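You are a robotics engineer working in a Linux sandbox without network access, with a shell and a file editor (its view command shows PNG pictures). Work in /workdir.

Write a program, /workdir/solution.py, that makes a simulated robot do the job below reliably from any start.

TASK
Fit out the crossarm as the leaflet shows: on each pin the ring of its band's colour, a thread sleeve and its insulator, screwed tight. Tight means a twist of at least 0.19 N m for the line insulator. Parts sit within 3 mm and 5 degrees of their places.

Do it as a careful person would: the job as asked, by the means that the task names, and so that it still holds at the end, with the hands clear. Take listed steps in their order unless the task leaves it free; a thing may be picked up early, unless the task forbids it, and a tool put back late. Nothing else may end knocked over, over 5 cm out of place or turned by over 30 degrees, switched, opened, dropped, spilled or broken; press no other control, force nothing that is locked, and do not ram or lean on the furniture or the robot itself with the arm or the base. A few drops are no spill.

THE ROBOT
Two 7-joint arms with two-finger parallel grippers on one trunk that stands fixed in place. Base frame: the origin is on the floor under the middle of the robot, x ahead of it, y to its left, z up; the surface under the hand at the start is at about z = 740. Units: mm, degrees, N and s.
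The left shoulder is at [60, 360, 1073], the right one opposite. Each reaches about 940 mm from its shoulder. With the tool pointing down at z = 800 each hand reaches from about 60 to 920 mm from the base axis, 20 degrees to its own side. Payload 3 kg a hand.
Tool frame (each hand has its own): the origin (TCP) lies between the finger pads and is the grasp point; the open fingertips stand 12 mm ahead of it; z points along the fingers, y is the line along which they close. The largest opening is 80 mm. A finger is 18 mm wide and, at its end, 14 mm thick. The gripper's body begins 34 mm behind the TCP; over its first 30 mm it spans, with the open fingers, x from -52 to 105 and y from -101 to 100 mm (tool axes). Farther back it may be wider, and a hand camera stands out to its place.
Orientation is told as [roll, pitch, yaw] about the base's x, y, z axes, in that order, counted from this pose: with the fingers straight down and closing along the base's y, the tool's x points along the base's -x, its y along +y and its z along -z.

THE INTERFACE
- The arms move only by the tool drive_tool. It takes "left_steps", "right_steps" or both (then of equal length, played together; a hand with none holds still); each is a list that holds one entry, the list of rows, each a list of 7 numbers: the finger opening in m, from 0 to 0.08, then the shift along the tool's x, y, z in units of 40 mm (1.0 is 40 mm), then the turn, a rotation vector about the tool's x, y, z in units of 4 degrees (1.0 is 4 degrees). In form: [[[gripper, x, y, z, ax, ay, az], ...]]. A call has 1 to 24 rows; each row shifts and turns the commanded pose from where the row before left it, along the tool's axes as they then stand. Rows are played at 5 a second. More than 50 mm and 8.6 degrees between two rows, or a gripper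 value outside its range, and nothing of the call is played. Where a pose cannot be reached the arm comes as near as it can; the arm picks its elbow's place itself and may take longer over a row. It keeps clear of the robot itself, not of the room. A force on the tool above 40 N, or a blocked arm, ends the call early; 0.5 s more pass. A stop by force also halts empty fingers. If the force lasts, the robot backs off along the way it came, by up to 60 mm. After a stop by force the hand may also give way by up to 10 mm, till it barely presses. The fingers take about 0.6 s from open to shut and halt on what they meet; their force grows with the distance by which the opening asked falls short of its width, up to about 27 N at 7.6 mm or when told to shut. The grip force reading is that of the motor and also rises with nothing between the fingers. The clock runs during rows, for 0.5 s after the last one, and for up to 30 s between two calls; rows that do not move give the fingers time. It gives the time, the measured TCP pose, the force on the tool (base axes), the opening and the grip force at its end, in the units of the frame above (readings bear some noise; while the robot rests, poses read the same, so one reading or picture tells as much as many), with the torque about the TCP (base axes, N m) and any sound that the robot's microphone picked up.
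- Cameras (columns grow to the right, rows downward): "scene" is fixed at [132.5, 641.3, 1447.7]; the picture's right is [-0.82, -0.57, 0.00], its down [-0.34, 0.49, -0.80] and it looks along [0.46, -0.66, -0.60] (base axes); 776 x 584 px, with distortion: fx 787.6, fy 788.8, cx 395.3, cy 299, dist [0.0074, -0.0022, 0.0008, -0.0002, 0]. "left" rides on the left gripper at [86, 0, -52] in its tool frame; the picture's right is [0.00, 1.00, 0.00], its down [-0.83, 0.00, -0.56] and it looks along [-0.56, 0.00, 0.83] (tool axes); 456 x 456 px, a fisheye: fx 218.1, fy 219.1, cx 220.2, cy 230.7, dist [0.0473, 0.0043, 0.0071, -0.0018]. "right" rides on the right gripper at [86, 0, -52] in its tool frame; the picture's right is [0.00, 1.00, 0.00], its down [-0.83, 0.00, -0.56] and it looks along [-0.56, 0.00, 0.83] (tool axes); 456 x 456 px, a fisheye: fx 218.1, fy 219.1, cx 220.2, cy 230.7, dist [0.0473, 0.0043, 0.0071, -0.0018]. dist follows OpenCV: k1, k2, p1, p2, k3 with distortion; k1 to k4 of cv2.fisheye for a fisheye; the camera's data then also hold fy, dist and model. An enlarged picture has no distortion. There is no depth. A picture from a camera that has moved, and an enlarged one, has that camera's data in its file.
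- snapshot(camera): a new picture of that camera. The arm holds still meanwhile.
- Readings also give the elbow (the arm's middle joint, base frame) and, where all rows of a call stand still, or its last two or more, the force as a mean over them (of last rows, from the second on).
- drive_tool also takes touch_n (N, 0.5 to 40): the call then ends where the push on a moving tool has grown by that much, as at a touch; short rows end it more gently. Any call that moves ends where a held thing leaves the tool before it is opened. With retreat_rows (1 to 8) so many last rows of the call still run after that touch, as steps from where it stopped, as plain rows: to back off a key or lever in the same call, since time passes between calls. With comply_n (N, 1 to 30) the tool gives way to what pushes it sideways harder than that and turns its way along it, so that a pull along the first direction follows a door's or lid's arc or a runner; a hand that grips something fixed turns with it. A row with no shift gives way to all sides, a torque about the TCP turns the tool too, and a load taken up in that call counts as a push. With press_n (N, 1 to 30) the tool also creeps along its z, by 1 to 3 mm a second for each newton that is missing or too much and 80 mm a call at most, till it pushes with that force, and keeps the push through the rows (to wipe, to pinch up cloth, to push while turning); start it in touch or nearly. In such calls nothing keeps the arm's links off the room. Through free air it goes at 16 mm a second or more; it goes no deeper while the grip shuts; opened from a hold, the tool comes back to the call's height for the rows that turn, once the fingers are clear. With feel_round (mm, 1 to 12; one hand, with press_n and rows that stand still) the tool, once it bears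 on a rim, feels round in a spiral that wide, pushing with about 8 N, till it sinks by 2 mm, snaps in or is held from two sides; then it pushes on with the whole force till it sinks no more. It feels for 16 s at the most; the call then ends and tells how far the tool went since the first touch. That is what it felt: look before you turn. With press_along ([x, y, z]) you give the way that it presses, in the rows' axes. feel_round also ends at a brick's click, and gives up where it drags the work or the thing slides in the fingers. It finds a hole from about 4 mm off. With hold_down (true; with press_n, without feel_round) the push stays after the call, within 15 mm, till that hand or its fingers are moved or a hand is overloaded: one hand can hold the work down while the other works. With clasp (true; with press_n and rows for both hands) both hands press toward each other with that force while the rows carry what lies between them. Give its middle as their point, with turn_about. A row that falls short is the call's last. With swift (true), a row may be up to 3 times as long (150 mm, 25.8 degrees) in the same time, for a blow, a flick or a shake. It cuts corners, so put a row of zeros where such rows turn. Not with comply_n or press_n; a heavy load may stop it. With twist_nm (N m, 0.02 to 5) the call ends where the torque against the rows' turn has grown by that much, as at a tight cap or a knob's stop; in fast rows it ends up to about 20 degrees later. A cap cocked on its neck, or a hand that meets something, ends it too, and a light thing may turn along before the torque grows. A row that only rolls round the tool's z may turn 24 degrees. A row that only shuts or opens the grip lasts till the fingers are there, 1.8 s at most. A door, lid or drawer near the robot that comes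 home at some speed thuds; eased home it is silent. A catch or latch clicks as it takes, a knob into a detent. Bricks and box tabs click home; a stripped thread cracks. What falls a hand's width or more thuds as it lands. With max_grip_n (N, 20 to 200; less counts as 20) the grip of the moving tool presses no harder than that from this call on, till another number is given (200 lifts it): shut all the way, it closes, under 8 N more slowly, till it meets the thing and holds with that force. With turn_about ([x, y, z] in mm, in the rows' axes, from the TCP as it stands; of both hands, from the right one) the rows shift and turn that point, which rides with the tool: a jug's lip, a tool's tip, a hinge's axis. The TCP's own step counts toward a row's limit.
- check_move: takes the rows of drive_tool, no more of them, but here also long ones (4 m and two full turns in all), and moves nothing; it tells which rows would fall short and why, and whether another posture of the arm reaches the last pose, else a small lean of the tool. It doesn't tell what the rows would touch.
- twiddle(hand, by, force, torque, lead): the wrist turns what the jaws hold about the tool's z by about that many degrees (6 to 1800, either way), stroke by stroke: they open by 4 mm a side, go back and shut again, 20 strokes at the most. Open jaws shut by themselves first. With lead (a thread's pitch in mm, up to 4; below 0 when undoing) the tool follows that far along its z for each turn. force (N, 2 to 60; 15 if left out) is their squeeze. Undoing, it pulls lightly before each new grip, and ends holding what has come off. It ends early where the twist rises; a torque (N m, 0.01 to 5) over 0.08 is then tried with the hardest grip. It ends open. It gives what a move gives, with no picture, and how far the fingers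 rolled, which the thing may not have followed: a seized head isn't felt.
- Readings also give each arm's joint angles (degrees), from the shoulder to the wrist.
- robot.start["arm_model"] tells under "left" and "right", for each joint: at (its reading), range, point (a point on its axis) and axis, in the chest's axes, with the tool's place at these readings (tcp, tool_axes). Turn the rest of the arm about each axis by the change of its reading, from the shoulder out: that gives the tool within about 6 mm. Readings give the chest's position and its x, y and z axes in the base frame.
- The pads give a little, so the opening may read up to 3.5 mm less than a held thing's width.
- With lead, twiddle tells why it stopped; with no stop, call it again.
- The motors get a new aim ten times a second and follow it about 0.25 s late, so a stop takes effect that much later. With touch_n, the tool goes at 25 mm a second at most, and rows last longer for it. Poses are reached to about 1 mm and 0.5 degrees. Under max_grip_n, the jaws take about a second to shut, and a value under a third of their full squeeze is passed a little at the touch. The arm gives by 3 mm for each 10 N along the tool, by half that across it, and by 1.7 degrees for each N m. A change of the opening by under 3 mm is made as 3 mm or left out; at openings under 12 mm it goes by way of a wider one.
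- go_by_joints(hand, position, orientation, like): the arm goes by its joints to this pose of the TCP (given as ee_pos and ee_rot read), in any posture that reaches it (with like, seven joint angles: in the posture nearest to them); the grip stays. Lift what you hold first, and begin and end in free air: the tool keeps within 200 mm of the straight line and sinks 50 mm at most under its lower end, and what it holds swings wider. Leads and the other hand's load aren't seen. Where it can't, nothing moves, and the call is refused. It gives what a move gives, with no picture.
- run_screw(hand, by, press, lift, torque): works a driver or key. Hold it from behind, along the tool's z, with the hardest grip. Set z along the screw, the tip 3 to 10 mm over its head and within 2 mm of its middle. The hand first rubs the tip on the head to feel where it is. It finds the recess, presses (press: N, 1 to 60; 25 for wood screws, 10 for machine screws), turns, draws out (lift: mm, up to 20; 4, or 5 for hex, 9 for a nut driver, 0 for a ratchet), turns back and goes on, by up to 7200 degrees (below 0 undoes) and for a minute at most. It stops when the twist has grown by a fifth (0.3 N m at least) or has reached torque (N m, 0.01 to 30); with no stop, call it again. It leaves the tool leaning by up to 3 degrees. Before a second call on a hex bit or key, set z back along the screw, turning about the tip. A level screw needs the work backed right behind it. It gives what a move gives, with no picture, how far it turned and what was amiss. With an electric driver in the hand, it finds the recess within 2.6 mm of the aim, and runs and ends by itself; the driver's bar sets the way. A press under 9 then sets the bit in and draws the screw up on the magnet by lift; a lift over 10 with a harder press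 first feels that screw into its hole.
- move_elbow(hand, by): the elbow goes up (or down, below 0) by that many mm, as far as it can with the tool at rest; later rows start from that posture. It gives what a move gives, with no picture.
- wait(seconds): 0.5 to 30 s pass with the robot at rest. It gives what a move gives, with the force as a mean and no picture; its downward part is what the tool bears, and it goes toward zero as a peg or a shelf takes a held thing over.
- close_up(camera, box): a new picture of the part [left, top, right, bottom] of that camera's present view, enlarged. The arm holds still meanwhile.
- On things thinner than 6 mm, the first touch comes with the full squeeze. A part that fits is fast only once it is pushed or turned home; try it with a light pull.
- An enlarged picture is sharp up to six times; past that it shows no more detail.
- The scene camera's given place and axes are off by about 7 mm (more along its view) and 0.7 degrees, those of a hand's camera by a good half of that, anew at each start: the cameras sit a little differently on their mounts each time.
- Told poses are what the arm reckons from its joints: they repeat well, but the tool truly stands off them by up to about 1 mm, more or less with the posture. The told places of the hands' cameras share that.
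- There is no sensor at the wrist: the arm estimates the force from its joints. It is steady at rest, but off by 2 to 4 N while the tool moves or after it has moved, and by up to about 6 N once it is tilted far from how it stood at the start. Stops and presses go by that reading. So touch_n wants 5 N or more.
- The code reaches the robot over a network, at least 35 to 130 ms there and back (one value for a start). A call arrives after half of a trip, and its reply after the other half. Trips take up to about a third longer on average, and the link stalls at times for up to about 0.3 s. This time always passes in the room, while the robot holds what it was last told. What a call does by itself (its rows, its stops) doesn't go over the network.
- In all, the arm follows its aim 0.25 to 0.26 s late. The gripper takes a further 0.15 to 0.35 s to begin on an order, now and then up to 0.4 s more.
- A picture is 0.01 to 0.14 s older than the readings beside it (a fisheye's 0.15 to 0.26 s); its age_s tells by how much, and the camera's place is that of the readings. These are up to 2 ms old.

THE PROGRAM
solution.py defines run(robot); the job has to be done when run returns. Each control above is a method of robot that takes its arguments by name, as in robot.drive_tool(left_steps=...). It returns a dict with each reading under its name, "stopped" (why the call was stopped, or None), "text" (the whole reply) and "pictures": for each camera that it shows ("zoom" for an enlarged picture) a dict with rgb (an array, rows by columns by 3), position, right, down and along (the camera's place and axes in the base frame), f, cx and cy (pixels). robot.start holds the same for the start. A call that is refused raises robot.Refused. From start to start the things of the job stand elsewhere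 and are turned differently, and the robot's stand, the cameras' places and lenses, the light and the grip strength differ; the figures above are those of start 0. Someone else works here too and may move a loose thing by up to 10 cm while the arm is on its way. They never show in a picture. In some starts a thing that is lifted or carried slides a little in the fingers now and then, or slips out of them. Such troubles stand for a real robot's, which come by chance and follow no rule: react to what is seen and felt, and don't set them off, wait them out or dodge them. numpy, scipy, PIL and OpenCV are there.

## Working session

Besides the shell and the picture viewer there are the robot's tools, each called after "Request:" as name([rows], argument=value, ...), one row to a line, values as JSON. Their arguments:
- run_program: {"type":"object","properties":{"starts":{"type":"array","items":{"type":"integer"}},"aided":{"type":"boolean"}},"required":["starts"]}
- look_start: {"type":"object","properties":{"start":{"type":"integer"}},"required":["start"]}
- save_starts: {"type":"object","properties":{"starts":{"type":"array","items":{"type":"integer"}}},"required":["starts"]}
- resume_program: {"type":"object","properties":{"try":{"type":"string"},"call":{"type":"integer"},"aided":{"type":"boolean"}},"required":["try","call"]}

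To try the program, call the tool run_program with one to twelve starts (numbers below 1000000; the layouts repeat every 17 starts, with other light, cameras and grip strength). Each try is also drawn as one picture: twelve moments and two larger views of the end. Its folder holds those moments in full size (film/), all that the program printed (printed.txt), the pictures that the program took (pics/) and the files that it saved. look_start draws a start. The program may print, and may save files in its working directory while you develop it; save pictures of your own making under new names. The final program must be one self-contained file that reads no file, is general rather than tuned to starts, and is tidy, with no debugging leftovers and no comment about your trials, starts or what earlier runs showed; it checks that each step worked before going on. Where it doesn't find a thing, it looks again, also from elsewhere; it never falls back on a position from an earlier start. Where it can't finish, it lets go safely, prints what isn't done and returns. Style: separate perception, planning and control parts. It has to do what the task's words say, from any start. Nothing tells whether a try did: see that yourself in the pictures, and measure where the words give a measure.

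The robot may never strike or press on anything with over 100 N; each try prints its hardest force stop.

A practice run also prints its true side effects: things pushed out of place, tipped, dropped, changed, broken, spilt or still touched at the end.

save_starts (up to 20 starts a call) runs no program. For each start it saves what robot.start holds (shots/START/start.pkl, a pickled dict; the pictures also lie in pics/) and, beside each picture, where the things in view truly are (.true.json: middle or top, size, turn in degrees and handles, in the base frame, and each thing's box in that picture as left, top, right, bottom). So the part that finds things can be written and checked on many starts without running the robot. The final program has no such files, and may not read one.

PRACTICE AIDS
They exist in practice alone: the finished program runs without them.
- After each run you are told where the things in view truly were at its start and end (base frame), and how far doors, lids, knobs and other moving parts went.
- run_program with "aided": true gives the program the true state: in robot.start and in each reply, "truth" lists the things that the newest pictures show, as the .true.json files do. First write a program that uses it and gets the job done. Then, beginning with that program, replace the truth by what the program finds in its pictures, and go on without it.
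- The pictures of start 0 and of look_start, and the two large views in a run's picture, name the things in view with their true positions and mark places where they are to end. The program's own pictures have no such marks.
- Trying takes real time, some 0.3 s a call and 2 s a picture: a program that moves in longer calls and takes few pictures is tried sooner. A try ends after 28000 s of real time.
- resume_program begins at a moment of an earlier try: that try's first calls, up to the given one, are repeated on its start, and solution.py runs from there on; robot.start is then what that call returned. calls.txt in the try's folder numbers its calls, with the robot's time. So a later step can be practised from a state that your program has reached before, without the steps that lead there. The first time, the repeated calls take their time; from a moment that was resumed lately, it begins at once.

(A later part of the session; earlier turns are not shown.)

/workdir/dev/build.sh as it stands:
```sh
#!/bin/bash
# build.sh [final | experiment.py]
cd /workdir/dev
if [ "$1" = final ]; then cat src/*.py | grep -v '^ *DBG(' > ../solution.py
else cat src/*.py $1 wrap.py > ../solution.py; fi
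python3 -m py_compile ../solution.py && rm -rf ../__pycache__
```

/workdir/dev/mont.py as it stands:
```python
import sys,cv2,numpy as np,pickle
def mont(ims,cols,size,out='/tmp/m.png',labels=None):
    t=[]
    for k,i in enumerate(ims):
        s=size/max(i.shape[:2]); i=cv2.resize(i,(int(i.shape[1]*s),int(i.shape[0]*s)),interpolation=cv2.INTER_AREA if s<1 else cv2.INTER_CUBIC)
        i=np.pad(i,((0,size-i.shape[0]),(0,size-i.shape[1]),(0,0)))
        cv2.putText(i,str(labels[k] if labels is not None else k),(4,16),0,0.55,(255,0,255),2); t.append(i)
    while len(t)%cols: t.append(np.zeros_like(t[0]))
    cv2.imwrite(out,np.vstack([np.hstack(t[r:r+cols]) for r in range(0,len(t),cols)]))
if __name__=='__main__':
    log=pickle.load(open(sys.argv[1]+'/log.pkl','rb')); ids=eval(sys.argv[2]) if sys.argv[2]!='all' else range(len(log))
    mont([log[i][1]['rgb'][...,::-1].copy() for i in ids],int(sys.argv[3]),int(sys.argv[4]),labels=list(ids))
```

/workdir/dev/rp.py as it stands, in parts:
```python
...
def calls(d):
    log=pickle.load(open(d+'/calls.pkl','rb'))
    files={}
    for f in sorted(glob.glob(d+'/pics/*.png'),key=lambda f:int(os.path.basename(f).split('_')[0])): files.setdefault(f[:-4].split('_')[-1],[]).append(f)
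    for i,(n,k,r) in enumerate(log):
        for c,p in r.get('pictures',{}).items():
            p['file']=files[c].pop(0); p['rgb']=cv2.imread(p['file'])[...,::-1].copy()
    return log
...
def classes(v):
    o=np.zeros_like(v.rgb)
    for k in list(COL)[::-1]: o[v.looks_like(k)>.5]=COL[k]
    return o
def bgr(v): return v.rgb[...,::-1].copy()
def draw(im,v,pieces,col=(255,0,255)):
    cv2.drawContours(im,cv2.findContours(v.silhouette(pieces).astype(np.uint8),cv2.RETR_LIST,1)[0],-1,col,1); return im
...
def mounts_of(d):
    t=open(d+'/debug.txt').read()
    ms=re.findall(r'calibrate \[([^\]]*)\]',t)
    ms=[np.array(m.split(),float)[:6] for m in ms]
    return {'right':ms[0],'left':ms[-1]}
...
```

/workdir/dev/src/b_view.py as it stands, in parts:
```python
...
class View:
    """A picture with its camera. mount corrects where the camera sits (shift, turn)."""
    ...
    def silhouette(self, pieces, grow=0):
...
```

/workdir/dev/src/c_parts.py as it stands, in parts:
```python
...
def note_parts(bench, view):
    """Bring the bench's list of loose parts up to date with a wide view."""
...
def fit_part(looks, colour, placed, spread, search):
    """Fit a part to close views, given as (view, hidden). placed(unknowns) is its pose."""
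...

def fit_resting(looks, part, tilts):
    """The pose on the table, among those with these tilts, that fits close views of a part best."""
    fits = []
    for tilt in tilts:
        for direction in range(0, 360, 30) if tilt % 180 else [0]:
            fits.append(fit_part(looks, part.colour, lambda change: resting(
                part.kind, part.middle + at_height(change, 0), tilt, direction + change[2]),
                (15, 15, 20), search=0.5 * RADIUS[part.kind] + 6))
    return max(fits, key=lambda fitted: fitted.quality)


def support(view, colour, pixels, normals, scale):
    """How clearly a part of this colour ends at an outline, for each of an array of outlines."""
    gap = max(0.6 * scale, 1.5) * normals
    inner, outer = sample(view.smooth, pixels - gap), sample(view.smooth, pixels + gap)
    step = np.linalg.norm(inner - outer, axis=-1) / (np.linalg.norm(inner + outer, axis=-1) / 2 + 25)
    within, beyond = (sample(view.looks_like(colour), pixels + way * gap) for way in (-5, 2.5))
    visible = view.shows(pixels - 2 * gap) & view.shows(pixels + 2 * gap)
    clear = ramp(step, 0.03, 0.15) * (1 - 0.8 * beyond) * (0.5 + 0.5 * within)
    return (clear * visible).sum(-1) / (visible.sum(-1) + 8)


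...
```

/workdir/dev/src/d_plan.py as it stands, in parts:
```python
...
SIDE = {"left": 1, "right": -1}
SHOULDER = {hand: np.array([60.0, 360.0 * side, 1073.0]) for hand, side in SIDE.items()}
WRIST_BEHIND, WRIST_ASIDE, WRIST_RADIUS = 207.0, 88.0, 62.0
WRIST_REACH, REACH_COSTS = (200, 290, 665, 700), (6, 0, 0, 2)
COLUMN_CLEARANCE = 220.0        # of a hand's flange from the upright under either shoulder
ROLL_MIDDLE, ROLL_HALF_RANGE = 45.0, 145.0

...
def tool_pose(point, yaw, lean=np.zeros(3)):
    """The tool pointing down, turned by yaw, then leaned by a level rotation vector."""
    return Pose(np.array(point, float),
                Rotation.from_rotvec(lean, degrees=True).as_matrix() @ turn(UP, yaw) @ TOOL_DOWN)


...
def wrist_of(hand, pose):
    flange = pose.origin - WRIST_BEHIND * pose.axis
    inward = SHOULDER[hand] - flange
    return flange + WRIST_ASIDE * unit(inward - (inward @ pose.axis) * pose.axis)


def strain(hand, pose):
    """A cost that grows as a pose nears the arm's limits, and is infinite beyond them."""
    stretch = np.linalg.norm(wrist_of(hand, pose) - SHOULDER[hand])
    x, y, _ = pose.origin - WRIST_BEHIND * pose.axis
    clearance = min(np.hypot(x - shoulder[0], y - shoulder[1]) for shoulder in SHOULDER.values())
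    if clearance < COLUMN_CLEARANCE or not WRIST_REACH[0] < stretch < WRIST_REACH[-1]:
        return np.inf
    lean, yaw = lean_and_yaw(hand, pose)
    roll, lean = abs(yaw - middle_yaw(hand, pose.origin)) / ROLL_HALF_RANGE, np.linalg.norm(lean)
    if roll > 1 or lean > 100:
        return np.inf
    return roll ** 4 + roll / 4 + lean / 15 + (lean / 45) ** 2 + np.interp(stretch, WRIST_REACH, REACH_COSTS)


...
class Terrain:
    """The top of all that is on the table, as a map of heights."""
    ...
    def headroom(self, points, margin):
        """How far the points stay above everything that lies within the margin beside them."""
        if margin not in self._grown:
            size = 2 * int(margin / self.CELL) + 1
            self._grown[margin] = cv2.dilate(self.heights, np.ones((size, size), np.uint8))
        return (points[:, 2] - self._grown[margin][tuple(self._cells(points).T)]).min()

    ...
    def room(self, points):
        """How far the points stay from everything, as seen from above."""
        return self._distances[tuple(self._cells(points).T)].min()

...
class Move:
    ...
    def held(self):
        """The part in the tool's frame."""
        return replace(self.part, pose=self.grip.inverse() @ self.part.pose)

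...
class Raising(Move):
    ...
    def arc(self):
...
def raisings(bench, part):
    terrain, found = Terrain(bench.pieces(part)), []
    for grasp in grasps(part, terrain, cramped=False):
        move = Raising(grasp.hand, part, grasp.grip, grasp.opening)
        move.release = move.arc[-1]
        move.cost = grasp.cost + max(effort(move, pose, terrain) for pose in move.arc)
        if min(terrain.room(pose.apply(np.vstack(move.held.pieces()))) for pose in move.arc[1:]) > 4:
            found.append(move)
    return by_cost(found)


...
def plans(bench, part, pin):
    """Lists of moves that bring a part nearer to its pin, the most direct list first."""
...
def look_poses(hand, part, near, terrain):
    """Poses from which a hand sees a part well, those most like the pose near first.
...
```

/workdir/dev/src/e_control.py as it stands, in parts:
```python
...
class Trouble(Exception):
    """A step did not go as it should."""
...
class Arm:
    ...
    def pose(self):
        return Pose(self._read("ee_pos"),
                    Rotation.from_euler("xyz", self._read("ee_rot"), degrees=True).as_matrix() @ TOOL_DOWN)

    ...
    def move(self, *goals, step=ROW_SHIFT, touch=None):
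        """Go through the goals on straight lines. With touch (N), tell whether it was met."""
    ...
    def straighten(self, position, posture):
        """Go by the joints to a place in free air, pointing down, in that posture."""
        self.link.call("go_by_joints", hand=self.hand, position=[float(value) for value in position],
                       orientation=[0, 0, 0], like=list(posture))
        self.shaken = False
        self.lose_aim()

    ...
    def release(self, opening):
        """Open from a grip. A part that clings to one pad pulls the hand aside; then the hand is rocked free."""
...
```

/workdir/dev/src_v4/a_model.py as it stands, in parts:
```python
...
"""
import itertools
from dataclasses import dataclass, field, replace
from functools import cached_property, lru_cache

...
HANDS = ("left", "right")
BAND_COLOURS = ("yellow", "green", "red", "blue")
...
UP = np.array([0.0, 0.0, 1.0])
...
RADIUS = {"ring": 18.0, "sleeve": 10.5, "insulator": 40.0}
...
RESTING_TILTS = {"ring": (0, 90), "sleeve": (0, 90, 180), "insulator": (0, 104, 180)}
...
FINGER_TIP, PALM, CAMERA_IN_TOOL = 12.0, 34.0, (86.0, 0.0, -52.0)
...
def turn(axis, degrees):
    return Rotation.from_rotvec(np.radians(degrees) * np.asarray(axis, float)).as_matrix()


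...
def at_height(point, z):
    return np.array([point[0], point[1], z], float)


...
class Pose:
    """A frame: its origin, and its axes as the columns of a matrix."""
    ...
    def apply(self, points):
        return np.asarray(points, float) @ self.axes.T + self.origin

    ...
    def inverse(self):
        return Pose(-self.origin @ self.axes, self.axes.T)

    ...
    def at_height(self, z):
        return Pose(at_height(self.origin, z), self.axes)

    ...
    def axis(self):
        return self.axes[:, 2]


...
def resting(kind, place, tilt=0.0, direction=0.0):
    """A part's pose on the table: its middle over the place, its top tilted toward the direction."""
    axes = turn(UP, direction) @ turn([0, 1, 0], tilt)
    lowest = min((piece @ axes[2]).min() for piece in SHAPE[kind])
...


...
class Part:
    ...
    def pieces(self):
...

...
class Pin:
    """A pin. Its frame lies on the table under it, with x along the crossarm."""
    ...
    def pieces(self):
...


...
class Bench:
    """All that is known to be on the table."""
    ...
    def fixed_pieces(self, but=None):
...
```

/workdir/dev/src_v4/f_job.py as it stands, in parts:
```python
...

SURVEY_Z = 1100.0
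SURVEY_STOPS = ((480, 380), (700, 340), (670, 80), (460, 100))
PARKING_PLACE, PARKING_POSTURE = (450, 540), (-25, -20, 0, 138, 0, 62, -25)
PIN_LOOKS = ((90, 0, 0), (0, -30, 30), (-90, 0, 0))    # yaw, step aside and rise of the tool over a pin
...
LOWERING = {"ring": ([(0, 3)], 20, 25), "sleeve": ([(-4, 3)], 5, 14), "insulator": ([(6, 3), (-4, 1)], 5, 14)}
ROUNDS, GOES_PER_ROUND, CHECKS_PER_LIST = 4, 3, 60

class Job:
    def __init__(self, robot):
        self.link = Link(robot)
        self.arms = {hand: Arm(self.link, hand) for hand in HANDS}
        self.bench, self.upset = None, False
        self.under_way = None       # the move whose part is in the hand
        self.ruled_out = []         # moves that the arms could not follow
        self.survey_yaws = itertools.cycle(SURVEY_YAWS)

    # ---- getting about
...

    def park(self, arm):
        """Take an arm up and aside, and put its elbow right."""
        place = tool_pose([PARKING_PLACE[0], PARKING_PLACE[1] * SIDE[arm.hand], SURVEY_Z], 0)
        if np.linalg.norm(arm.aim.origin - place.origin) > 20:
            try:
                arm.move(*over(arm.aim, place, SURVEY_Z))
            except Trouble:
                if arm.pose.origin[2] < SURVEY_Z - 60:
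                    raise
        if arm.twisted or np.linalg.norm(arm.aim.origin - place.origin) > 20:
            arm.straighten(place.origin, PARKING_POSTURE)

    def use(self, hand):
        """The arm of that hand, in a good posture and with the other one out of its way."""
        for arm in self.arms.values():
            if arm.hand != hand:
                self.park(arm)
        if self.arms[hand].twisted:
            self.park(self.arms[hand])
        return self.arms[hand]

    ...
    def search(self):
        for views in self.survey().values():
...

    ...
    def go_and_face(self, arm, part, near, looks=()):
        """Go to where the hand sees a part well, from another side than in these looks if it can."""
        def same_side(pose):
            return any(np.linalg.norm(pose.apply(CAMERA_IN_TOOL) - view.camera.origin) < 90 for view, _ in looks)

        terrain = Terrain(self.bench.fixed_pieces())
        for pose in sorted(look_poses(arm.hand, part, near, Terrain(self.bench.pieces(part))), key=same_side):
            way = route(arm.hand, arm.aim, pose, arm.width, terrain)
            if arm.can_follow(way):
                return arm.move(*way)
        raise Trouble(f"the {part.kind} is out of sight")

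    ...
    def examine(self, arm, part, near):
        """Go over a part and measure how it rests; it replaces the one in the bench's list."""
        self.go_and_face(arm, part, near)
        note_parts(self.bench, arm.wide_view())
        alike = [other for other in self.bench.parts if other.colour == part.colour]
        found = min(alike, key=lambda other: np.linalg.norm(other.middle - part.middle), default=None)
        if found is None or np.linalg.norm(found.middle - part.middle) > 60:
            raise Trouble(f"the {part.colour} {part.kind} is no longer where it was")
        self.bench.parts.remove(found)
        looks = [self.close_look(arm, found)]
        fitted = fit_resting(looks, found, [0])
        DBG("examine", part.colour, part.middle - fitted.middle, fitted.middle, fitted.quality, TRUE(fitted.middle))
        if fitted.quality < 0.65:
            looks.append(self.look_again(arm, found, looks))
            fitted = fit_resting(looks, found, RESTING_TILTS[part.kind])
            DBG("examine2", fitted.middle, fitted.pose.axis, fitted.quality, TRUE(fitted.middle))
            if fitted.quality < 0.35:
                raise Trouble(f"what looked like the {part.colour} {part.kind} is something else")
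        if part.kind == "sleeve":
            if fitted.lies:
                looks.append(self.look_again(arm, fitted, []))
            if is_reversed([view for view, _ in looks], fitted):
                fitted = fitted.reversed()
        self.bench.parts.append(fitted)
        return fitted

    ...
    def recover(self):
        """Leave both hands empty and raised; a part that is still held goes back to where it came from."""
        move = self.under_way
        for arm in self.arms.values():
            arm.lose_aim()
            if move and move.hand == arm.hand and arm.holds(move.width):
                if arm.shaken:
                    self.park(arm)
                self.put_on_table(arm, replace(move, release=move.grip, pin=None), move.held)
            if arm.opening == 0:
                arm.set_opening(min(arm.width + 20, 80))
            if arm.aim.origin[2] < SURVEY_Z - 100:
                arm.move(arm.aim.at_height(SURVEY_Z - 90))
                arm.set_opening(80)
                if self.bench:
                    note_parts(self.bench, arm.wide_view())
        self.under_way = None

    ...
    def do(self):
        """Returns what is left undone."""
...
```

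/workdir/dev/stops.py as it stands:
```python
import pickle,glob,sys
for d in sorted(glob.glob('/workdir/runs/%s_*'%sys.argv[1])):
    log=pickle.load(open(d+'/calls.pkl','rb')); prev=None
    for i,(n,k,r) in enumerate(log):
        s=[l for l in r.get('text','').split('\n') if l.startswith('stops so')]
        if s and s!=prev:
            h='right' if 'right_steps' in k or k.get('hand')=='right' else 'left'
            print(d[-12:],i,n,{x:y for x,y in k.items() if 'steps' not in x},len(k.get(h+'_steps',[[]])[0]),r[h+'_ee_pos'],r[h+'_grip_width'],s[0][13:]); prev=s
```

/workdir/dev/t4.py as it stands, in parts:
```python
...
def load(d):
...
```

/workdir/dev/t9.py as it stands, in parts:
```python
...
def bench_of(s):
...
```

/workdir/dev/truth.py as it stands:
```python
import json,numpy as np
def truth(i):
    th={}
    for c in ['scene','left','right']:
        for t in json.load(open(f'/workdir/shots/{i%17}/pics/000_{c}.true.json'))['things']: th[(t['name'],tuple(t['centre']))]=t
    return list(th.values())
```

View /tmp/m.png

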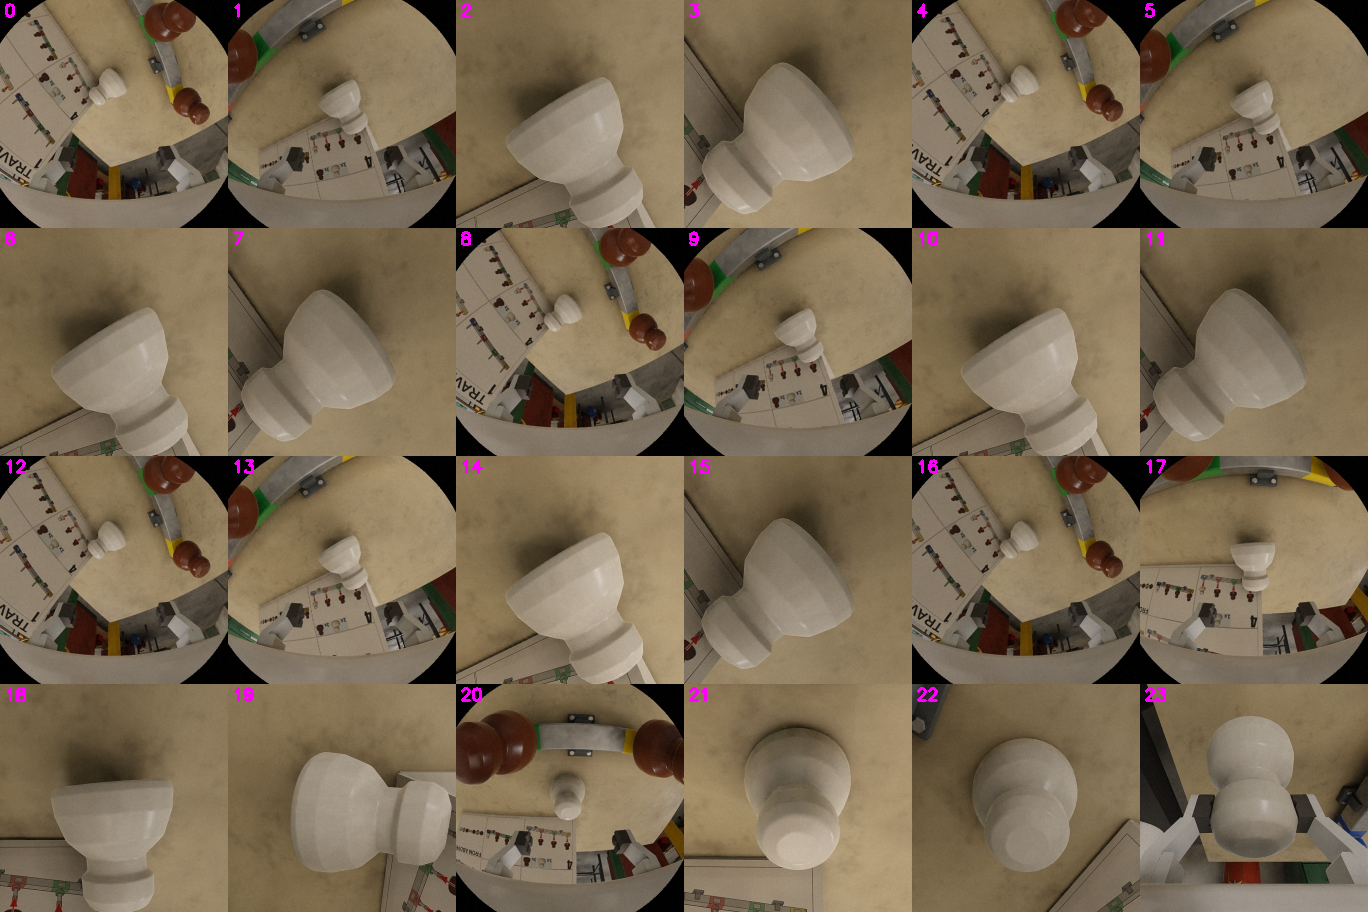

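```bash
cd /workdir/dev; cat ../runs/043_start108/pics/449_zoom.json; echo; cat >> rp.py <<'E'
import json
CAM_IN_TOOL=Pose(np.array([86.,0,-52]),Rotation.from_matrix(np.array([[0,1,0],[-.83,0,-.56],[-.56,0,.83]]).T).as_matrix())
def file_view(f,mount,opening=80,tc=None):
    p=json.load(open(f[:-4]+'.json')); p['rgb']=cv2.imread(f)[...,::-1].copy()
    cam=Pose(np.array(p['position'],float),Rotation.from_matrix(np.array([p['right'],p['down'],p['along']]).T).as_matrix())
    return View(p,cam@CAM_IN_TOOL.inverse(),opening,mount,tc)
E
cat > t46.py <<'E'
from t9 import *
P='/workdir/runs/043_start108/pics/'
m=mounts_of('/workdir/runs/044_start108')['left']
b=bench_of(6); b.leaflet=Pose(np.array([816,9,740.]),turn(UP,1)); b.parts=[]
for p in b.pins: p.mounted=['ring','sleeve']; p.done=['ring','sleeve']
for p in b.pins[:3]: p.mounted.append('insulator'); p.done.append('insulator')
ims=[]
for w0,w,z1,z2 in ((445,448,449,452),(482,485,486,489)):
    note_parts(b,file_view(P+'%d_left.png'%w0,m))
    v=file_view(P+'%d_left.png'%w,m); note_parts(b,v); part=b.parts[0]; print(part.middle,part.quality)
    looks=[]
    for z in (z1,z2):
        zv=file_view(P+'%d_zoom.png'%z,m,tc=v.table_colour); looks.append((zv,zv.silhouette(b.fixed_pieces(),grow=4)))
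    f=fit_resting(looks,part,RESTING_TILTS['insulator']); print(f.middle,f.pose.axis,f.quality)
    for zv,h in looks:
        im=draw(bgr(zv),zv,f.pieces()); im[h]=im[h]*0.6; draw(im,zv,part.pieces(),(0,255,0)); ims+=[im,classes(zv)]
mont(ims,4,340)
E
python3 t46.py
```

```text
{"position": [705.8, 246.5, 963.8], "right": [0.4994, 0.8664, 0.0018], "down": [0.7182, -0.4151, 0.5583], "along": [0.4845, -0.2775, -0.8296], "f": 587.6, "cx": 208.7, "cy": 352.5, "age_s": 0.232}
[772.705 204.702 782.5  ] 0.3468594598343861
[791.339 186.324 782.5  ] [ 0. -0. -1.] 0.2831858407079646
[780.725 203.134 782.5  ] 0.36931342593452554
[805.948 202.196 771.431] [ 0.969  0.04  -0.242] 0.47586206896551725
```

View /tmp/m.png

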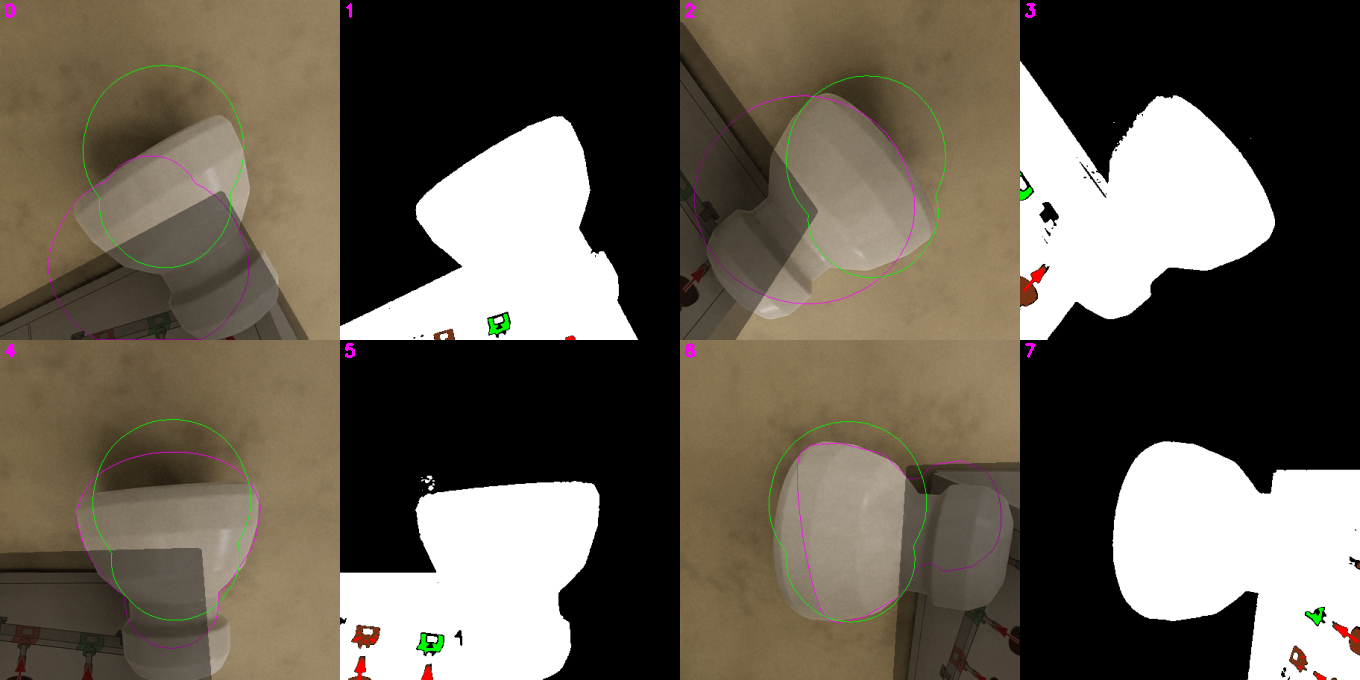

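```bash
cd /workdir/dev; python3 - <<'E'
def sub(f,a,b):
    s=open(f).read(); assert a in s,(f,a); open(f,'w').write(s.replace(a,b))
s=open('src/c_parts.py').read()
old=s[s.index("def fit_resting("):s.index("def support(")]
sub('src/c_parts.py',old,'''def fit_resting(looks, part, tilts, leaning=False):
    """The pose on the table that fits close views of a part best: with one of these tilts, or leaning near one."""
    def placed(change):
        return resting(part.kind, part.middle + at_height(change, 0), tilt + leaning * change[3], direction + change[2])

    fits = []
    for tilt in tilts:
        for direction in range(0, 360, 30) if tilt % 180 else [0]:
            fits.append(fit_part(looks, part.colour, placed, (15, 15, 20, 15), search=0.5 * RADIUS[part.kind] + 6))
    return max(fits, key=lambda fitted: fitted.quality)


def fit_fallen(looks, part):
    """The pose of a part that may stand, lie, or lean on something."""
    fitted = fit_resting(looks, part, RESTING_TILTS[part.kind])
    if fitted.quality < 0.65:
        leaning = fit_resting(looks, part, (60, 80, 100, 120), leaning=True)
        if leaning.quality > fitted.quality + 0.15:
            return leaning
    return fitted


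''')
sub('src/f_job.py',"fitted = fit_resting(looks, found, RESTING_TILTS[part.kind])","fitted = fit_fallen(looks, found)")
E
sed -i 's/f=fit_resting(looks,part,RESTING_TILTS\[.insulator.\])/t0=time.time(); f=fit_fallen(looks,part); print(time.time()-t0)/' t46.py; cat >> t46.py <<'E'
b.parts=[f]
for k,ms in enumerate(plans(b,f,b.pins[3])):
    print(k,len(ms),[(type(m).__name__,m.hand,round(m.cost,1),m.grip.axis.round(1).tolist(),m.release.origin.round().tolist()) for m in ms[:2]])
E
python3 t46.py; grep -h -B1 "left the tool" ../runs/0[2-4]*/debug.txt | cut -c1-140
```

```text
[772.705 204.702 782.5  ] 0.3468594598343861
7.4637532234191895
[804.41  202.893 791.358] [0.915 0.062 0.398] 1.0
[780.725 203.134 782.5  ] 0.36931342593452554
7.273697376251221
[804.117 202.902 791.27 ] [0.917 0.063 0.394] 1.0
0 0 []
1 50 [('Move', 'left', np.float64(25.0), [0.4, -0.2, -0.9], [365.0, -18.0, 775.0]), ('Move', 'left', np.float64(25.0), [0.4, -0.2, -0.9], [361.0, -16.0, 775.0])]
2 60 [('Move', 'left', np.float64(15.4), [0.4, -0.2, -0.9], [370.0, -18.0, 775.0]), ('Move', 'left', np.float64(15.4), [0.4, -0.2, -0.9], [365.0, -18.0, 775.0])]
3 60 [('Drag', 'left', np.float64(5.7), [0.1, -0.1, -1.0], [769.0, 202.0, 837.0]), ('Drag', 'left', np.float64(5.8), [0.1, 0.1, -1.0], [767.0, 200.0, 837.0])]
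[423] pick left white 4.55 49.9 [0.14 0.45 0.  ] 0 0 aside  T:[0.3, 0.2, 0.5]/0
[424] TROUBLE work_on ['blue', 'insulator'] the left arm was stopped: stopped in row 5 (left hand): the held thing left the tool; the comman
--
[174] pick right orange 4.4 20.4 [-0.32 -0.16 -0.5 ] 10 10 pin  T:[-0.6, -0.6, 0.5]/0
[175] TROUBLE work_on ['red', 'sleeve'] the right arm was stopped: stopped in row 4 (right hand): the held thing left the tool; the commande
--
[297] pick right brown 2.27 49.9 [ 0.01 -0.63 -0.4 ] 0 0 pin  T:[-0.4, -0.7, 0.5]/0
[298] TROUBLE work_on ['green', 'insulator'] the right arm was stopped: stopped in row 6 (right hand): the held thing left the tool; the com
--
[116] pick left blue 1.83 34.5 [-0.11 -0.43 -0.58] 10 10 pin  T:[0.9, -1.2, 0.0]/0
[117] TROUBLE work_on ['blue', 'ring'] the left arm was stopped: stopped in row 10 (left hand): the held thing left the tool; the commanded 
--
[275] pick right brown 2.28 49.6 [-0.3  -0.57 -0.2 ] 0 0 pin  T:[-0.3, 0.3, -0.5]/0
[276] TROUBLE work_on ['red', 'insulator'] the right arm was stopped: stopped in row 5 (right hand): the held thing left the tool; the comma
--
[255] pick left brown 2.25 50.0 [-0.07 -0.14  0.4 ] 0 0 pin  T:[-0.2, 0.3, 0.5]/0
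[256] TROUBLE work_on ['green', 'insulator'] the left arm was stopped: stopped in row 5 (left hand): the held thing left the tool; the comma
--
[240] pick right brown 2.25 50.0 [0.19 0.2  0.1 ] 0 0 pin  T:[0.1, -0.1, 0.5]/0
[241] TROUBLE work_on ['green', 'insulator'] the right arm was stopped: stopped in row 5 (right hand): the held thing left the tool; the com
--
[231] pick left brown 2.24 50.0 [0.25 0.3  0.3 ] 0 0 pin  T:[0.8, -0.2, 0.5]/0
[232] TROUBLE work_on ['green', 'insulator'] the left arm was stopped: stopped in row 5 (left hand): the held thing left the tool; the comma
--
[244] pick left brown 2.25 50.0 [-0.01  0.55  0.5 ] 0 0 pin  T:[-0.1, 0.1, 0.5]/0
[245] TROUBLE work_on ['green', 'insulator'] the left arm was stopped: stopped in row 4 (left hand): the held thing left the tool; the comma
--
[249] pick left brown 2.24 49.9 [-0.33  0.01  0.  ] 0 0 pin  T:[-1.2, 0.6, 0.5]/0
[250] TROUBLE work_on ['green', 'insulator'] the left arm was stopped: stopped in row 6 (left hand): the held thing left the tool; the comma
--
[150] pick left orange 0.19 21.1 [ 0.42 -0.08 -0.6 ] 0 0 pin  T:[0.2, -1.1, 0.5]/0
[151] TROUBLE work_on ['green', 'sleeve'] stopped in row 6 (left hand): the held thing left the tool 
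--
[158] pick left orange 7.24 20.6 [-0.15 -0.33 -0.55] 20 20 pin  T:[0.0, -0.0, 0.5]/0
[159] TROUBLE work_on ['green', 'sleeve'] stopped in row 7 (left hand): the held thing left the tool 
--
[139] pick left orange 0.08 20.5 [ 0.17 -0.05  0.  ] 0 0 pin  T:[0.5, -0.4, 0.5]/0
[140] TROUBLE work_on ['yellow', 'sleeve'] stopped in row 10 (left hand): the held thing left the tool 
--
[308] pick left brown 0.01 49.8 [0.11 0.02 0.6 ] 0 0 pin  T:[0.1, 0.5, 0.5]/0
[309] TROUBLE work_on ['green', 'insulator'] stopped in row 5 (left hand): the held thing left the tool 
```

View /tmp/m.png

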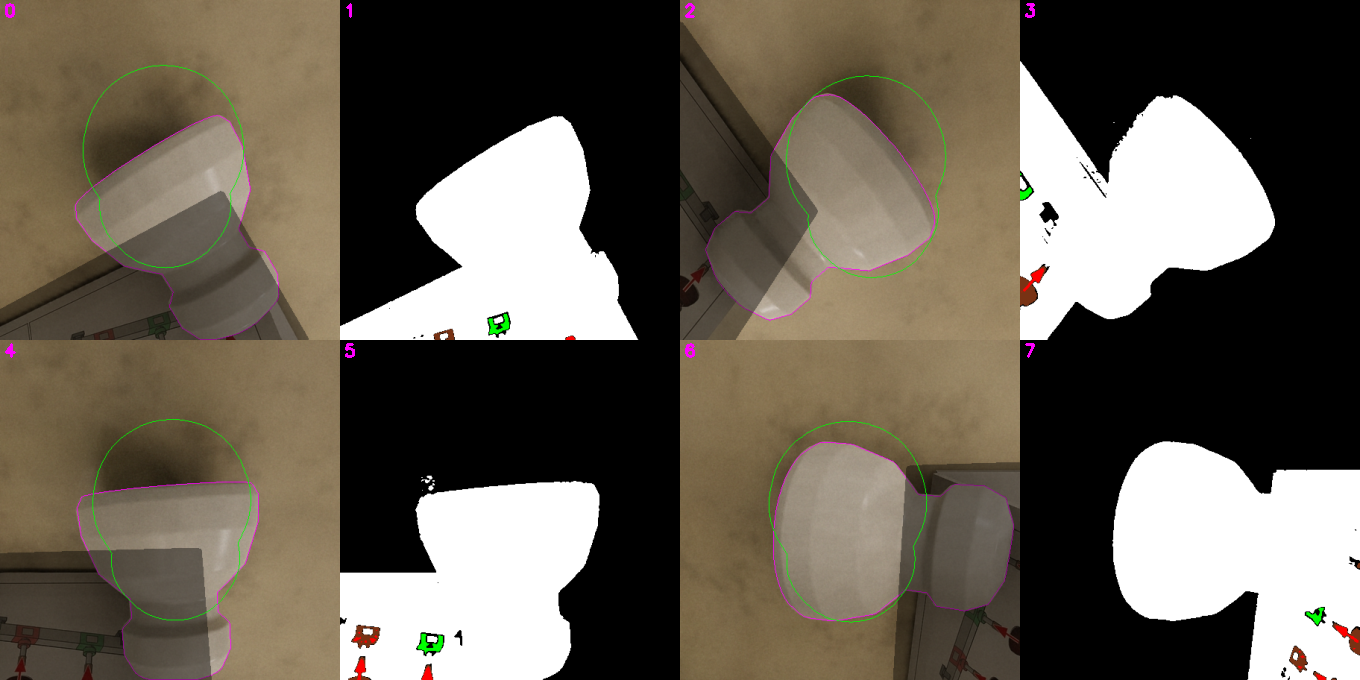

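```bash
cd /workdir/dev; python3 - <<'E'
def sub(f,a,b):
    s=open(f).read(); assert a in s,(f,a); open(f,'w').write(s.replace(a,b))
s=open('src/c_parts.py').read()
old=s[s.index("    def placed(change):\n        return resting"):s.index("def fit_fallen(")]
sub('src/c_parts.py',old,'''    def fit_from(tilt, direction):
        return fit_part(looks, part.colour, lambda change: resting(
            part.kind, part.middle + at_height(change, 0), tilt + leaning * change[3], direction + change[2]),
            spread=(15, 15, 20, 15), search=0.5 * RADIUS[part.kind] + 6)

    starts = [(tilt, direction) for tilt in tilts for direction in (range(0, 360, 30) if tilt % 180 else [0])]
    return max(itertools.starmap(fit_from, starts), key=lambda fitted: fitted.quality)


''')
sub('src/d_plan.py',"if min(terrain.room(pose.apply(np.vstack(move.held.pieces()))) for pose in move.arc[1:]) > 4:",
    "if all(terrain.headroom(pose.apply(np.vstack(move.held.pieces())), 5) > 0 for pose in move.arc[1:]):")
sub('src/d_plan.py',"""COLUMN_CLEARANCE = 220.0        # of a hand's flange from the upright under either shoulder
""","""PARKING_PLACE = {hand: np.array([450.0, 540.0 * side, 1100.0]) for hand, side in SIDE.items()}
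COLUMN_CLEARANCE, PARKED_CLEARANCE = 220.0, 300.0   # of a hand's flange from either arm's foot, and from the other hand
""")
sub('src/d_plan.py',"""    stretch = np.linalg.norm(wrist_of(hand, pose) - SHOULDER[hand])
    x, y, _ = pose.origin - WRIST_BEHIND * pose.axis
    clearance = min(np.hypot(x - shoulder[0], y - shoulder[1]) for shoulder in SHOULDER.values())
    if clearance < COLUMN_CLEARANCE or not WRIST_REACH[0] < stretch < WRIST_REACH[-1]:
        return np.inf
""","""    stretch = np.linalg.norm(wrist_of(hand, pose) - SHOULDER[hand])
    if not WRIST_REACH[0] < stretch < WRIST_REACH[-1] or crowds_robot(hand, pose):
        return np.inf
""")
sub('src/d_plan.py','''def strain(hand, pose):''','''def crowds_robot(hand, pose):
    x, y, _ = pose.origin - WRIST_BEHIND * pose.axis
    keep_off = [(shoulder, COLUMN_CLEARANCE) for shoulder in SHOULDER.values()]
    keep_off += [(place, PARKED_CLEARANCE) for other, place in PARKING_PLACE.items() if other != hand]
    return any(np.hypot(x - place[0], y - place[1]) < clearance for place, clearance in keep_off)


def strain(hand, pose):''')
sub('src/f_job.py',"PARKING_PLACE, PARKING_POSTURE = (450, 540), (-25, -20, 0, 138, 0, 62, -25)","PARKING_POSTURE = (-25, -20, 0, 138, 0, 62, -25)")
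s=open('src/f_job.py').read()
old=s[s.index("    def park(self, arm):"):s.index("    def use(self, hand):")]
sub('src/f_job.py',old,'''    def park(self, arm):
        """Take an arm up and aside, and put its elbow right. If it cannot rise, it sets off from where it is."""
        def parked():
            return np.linalg.norm(arm.aim.origin - place.origin) < 20

        place = tool_pose(PARKING_PLACE[arm.hand], 0)
        for height in (SURVEY_Z, CLEAR_Z):
            with suppress(Trouble):
                if not parked():
                    arm.move(arm.aim.at_height(max(arm.aim.origin[2], height)), place)
        if arm.pose.origin[2] < CLEAR_Z - 20:
            raise Trouble(f"the {arm.hand} arm cannot be raised")
        if arm.twisted or not parked():
            arm.straighten(place.origin, PARKING_POSTURE)

''')
sub('src/a_model.py',"import itertools\n","import itertools\nfrom contextlib import suppress\n")
sub('src/f_job.py',"SURVEY_Z = 1100.0\n","SURVEY_Z, CLEAR_Z = 1100.0, 1010.0\n")
sub('src/f_job.py',"""            if arm.aim.origin[2] < SURVEY_Z - 100:
                arm.move(arm.aim.at_height(SURVEY_Z - 90))
""","""            if arm.aim.origin[2] < CLEAR_Z - 10:
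                arm.move(arm.aim.at_height(CLEAR_Z))
""")
sub('src/f_job.py',"ROUNDS, GOES_PER_ROUND, CHECKS_PER_LIST = 4, 3, 60","ROUNDS, GOES_PER_ROUND, CHECKS_PER_LIST = 9, 3, 60")
sub('src/f_job.py',"""        self.ruled_out = []         # moves that the arms could not follow
""","""        self.ruled_out = []         # moves that the arms could not follow
        self.poor_viewpoints = []   # places of the camera from which a part could not be made out
""")
sub('src/f_job.py','''        """Go to where the hand sees a part well, from another side than in these looks if it can."""
        def same_side(pose):
            return any(np.linalg.norm(pose.apply(CAMERA_IN_TOOL) - view.camera.origin) < 90 for view, _ in looks)

        terrain = Terrain(self.bench.fixed_pieces())
        for pose in sorted(look_poses(arm.hand, part, near, Terrain(self.bench.pieces(part))), key=same_side):
''','''        """Go to where the hand sees a part well; if it can, to another side than in these looks or in failed ones."""
        def times_tried(pose):
            return sum(np.linalg.norm(pose.apply(CAMERA_IN_TOOL) - place) < 90 for place in tried)

        tried = 2 * [view.camera.origin for view, _ in looks] + self.poor_viewpoints
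        terrain = Terrain(self.bench.fixed_pieces())
        for pose in sorted(look_poses(arm.hand, part, near, Terrain(self.bench.pieces(part))), key=times_tried):
''')
sub('src/f_job.py','''            if fitted.quality < 0.35:
''','''            if fitted.quality < 0.35:
                self.poor_viewpoints += [view.camera.origin for view, _ in looks]
''')
E
python3 t46.py;  grep -n "def recover" -A22 src/f_job.py
```

```text
[772.705 204.702 782.5  ] 0.3468594598343861
8.58872652053833
[804.41  202.893 791.358] [0.915 0.062 0.398] 1.0
[780.725 203.134 782.5  ] 0.36931342593452554
7.276571035385132
[804.117 202.902 791.27 ] [0.917 0.063 0.394] 1.0
0 0 []
1 50 [('Move', 'left', np.float64(25.0), [0.4, -0.2, -0.9], [365.0, -18.0, 775.0]), ('Move', 'left', np.float64(25.0), [0.4, -0.2, -0.9], [361.0, -16.0, 775.0])]
2 60 [('Move', 'left', np.float64(15.4), [0.4, -0.2, -0.9], [370.0, -18.0, 775.0]), ('Move', 'left', np.float64(15.4), [0.4, -0.2, -0.9], [365.0, -18.0, 775.0])]
3 60 [('Drag', 'left', np.float64(5.7), [0.1, -0.1, -1.0], [769.0, 202.0, 837.0]), ('Drag', 'left', np.float64(5.8), [0.1, 0.1, -1.0], [767.0, 200.0, 837.0])]
285:    def recover(self):
286-        """Leave both hands empty and raised; a part that is still held goes back to where it came from."""
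287-        move = self.under_way
288-        for arm in self.arms.values():
289-            arm.lose_aim()
290-            if move and move.hand == arm.hand and arm.holds(move.width):
291-                if arm.shaken:
292-                    self.park(arm)
293-                self.put_on_table(arm, replace(move, release=move.grip, pin=None), move.held)
294-            if arm.opening == 0:
295-                arm.set_opening(min(arm.width + 20, 80))
296-            if arm.aim.origin[2] < CLEAR_Z - 10:
297-                arm.move(arm.aim.at_height(CLEAR_Z))
298-                arm.set_opening(80)
299-                if self.bench:
300-                    note_parts(self.bench, arm.wide_view())
301-        self.under_way = None
302-
303-    # ---- the steps
304-
305-    def options(self, pin, kind):
306-        """Lists of moves toward getting a part of that kind onto a pin, the best list first."""
307-        for part in candidates(self.bench, pin, kind):
```

```bash
cd /workdir/dev; cat > exp_near.py <<'E'

def run(robot):
    st = dict(robot.start); st["pictures"] = {h: robot.snapshot(camera=h)["pictures"][h] for h in HANDS}; robot.start = st
    job = Job(robot)
    pins=[Pin(c,Pose(np.array([620,320-200*i,740.]),turn(UP,-90))) for i,c in enumerate(BAND_COLOURS)]
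    for p in pins: p.seen_by={h:p.pose for h in HANDS}; p.mounted=['ring','sleeve']; p.done=['ring','sleeve']
    for p in pins[:3]: p.mounted.append('insulator'); p.done.append('insulator')
    del pins[3].seen_by['left']
    b=job.bench=Bench(pins); b.leaflet=Pose(np.array([816,9,740.]),turn(UP,1))
    job.arms['right'].mount=np.array(%s); job.arms['left'].mount=np.array(%s)
    job.learn_bench=lambda: None
    print(job.do())
E
python3 - <<'E'
import re
t=open('/workdir/runs/044_start108/debug.txt').read()
ms=[[float(x) for x in m.split()[:6]] for m in re.findall(r'calibrate \[([^\]]*)\]',t)]
s=open('/workdir/dev/exp_near.py').read()%(ms[0],ms[-1]); open('/workdir/dev/exp_near.py','w').write(s)
E
./build.sh exp_near.py
```

```text
(no output)
```

Request:
resume_program(try="043_start108", call=386, aided=true)

```text
start 108: the program ran to its end; ended at 1103 s after 108 calls; force stops 1, the hardest at 40 N; side effects: none; picture: runs/046_start108/film.png
truly, at the start (base frame, mm): phase ring middle [461.0, 228.0, 748.0], turned -36.0 degrees; thread sleeve middle [527.0, -18.0, 755.0], turned 86.0 degrees; phase ring middle [735.0, 115.0, 748.0], turned -64.0 degrees; thread sleeve middle [497.0, 155.0, 755.0], turned -163.0 degrees; phase ring middle [715.0, -31.0, 748.0], turned 130.0 degrees; thread sleeve middle [671.0, 108.0, 755.0], turned 87.0 degrees; phase ring middle [577.0, 95.0, 748.0], turned 108.0 degrees; thread sleeve middle [465.0, -260.0, 755.0], turned -39.0 degrees; line insulator middle [727.0, 328.0, 782.0], turned -151.0 degrees; line insulator middle [737.0, -173.0, 782.0], turned -32.0 degrees; line insulator middle [751.0, -337.0, 782.0], turned 77.0 degrees; line insulator middle [736.0, 208.0, 782.0],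 turned -90.0 degrees; leaflet middle [912.0, 9.0, 873.0], turned -89.0 degrees
truly, at the end (base frame, mm): phase ring middle [621.0, 320.0, 806.0], turned -33.0 degrees; phase ring middle [620.0, 120.0, 806.0], turned 2.0 degrees; phase ring middle [620.0, -80.0, 806.0], turned -151.0 degrees; line insulator middle [620.0, 320.0, 866.0], turned -147.0 degrees; line insulator middle [620.0, 120.0, 866.0], turned -8.0 degrees; line insulator middle [620.0, -80.0, 866.0], turned 103.0 degrees; line insulator middle [620.0, -280.0, 866.0], turned 148.0 degrees
setback: no white insulator was found that can be taken
setback: no white insulator was found that can be taken
setback: stopped in row 5 (right hand): the held thing left the tool
[]
```

```bash
cd /workdir/dev; cut -c1-200 ../runs/046_start108/debug.txt; python3 stops.py 046; python3 - <<'E'
import pickle
log=pickle.load(open('/workdir/runs/046_start108/calls.pkl','rb'))
print({(tuple(t['centre']),t['tilt'],t.get('turn')) for n,k,r in log for t in r.get('truth',[]) if t['name']=='leaflet'})
E
```

```text
[19] TROUBLE work_on ['blue', 'insulator'] no white insulator was found that can be taken 
[38] TROUBLE work_on ['blue', 'insulator'] no white insulator was found that can be taken 
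[43] examine white [-15.97   4.92   0.  ] [790.89 200.48 782.5 ] 0.27 T:[13.1, 2.5, 8.5]/67
[46] examine2 [804.39 203.09 791.43] [0.91 0.06 0.4 ] 1.0 T:[-0.4, -0.1, -0.4]/67
[51] pick left white 22.96 49.5 [0.25 0.32 0.21] 25 15 aside cramped T:[-0.4, -0.1, -0.4]/67
[54] fit held 0.26 0.07
[54] hold white 0.26 [ 0.88 -0.01  1.28] 3 MOVED T:[-6.3, -24.8, -30.6]/8 104
[56] fit held 0.28 0.29
[56] hold white 0.26 [0. 0. 0.] 0  T:[-7.8, -27.4, -28.7]/11 104
[64] examine white [  7.06  25.48 -11.07] [362.94 -25.48 782.5 ] 0.99 T:[0.1, -0.5, -0.5]/0
[64] no move
[69] examine white [-0.09  0.5   0.  ] [363.04 -25.98 782.5 ] 1.0 T:[-0.0, -0.0, -0.5]/0
[74] pick right white 0.02 49.8 [-0.54 -0.22 -0.5 ] 0 0 pin  T:[-1.0, -0.0, 0.5]/0
[75] TROUBLE work_on ['blue', 'insulator'] stopped in row 5 (right hand): the held thing left the tool 
[83] examine white [1.56 0.12 0.  ] [357.82 -20.5  782.5 ] 1.0 T:[0.2, 0.5, -0.5]/0
[88] pick right white 0.02 49.6 [0.28 0.3  0.4 ] 0 0 pin  T:[0.2, 0.5, 0.5]/0
[90] fit held 0.49 0.49
[90] hold white 1.0 [0. 0. 0.] 0  T:[-0.3, -0.1, 0.5]/0 0
[94] lowered insulator 0.4 [-0.4  0.9 -2. ]
[98] on pin q 0.67
[98] on pin insulator 12.0 T:[0.0, 0.0, 12.5]/0
[101] twiddle ['time_s: 1074.3', 'stops so far: 1, the hardest at 40 N', 'fingers rolled: 1050.0', 'strokes: 7'] [ 620.  -280.   890.7]
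[103] twiddle ['time_s: 1096.5', 'stops so far: 1, the hardest at 40 N', 'fingers rolled: 21.0', 'strokes: 2', 'stopped: the twist at the wrist rose to the torque asked for'] [ 620.  -279.5  890.6]
[107] on pin q 0.57
[107] on pin insulator 0.5 T:[0.0, 0.0, 0.5]/0
046_start108 0 start {} 0 [768.0, 202.4, 1010.7] 79.9  1, the hardest at 40 N
{((918.0, 8.0, 873.0), 0, None)}
```

```bash
cd /workdir/dev; ./build.sh; cat > sumup.py <<'E'
import sys,glob,pickle,re,numpy as np
for d in sorted(glob.glob('/workdir/runs/%s_*'%sys.argv[1])):
    L=open(d+'/debug.txt').read().split('\n')
    ev=[l for l in L if re.search('TROUBLE|clings|no move|drawn up|MOVED|drag |cramped|raise|examine2| None T',l)]
    print(d[14:],'felt',sum('felt' in l for l in L))
    for l in ev: print('   ',re.sub(r' +',' ',l)[:135])
E
```

```text
(no output)
```

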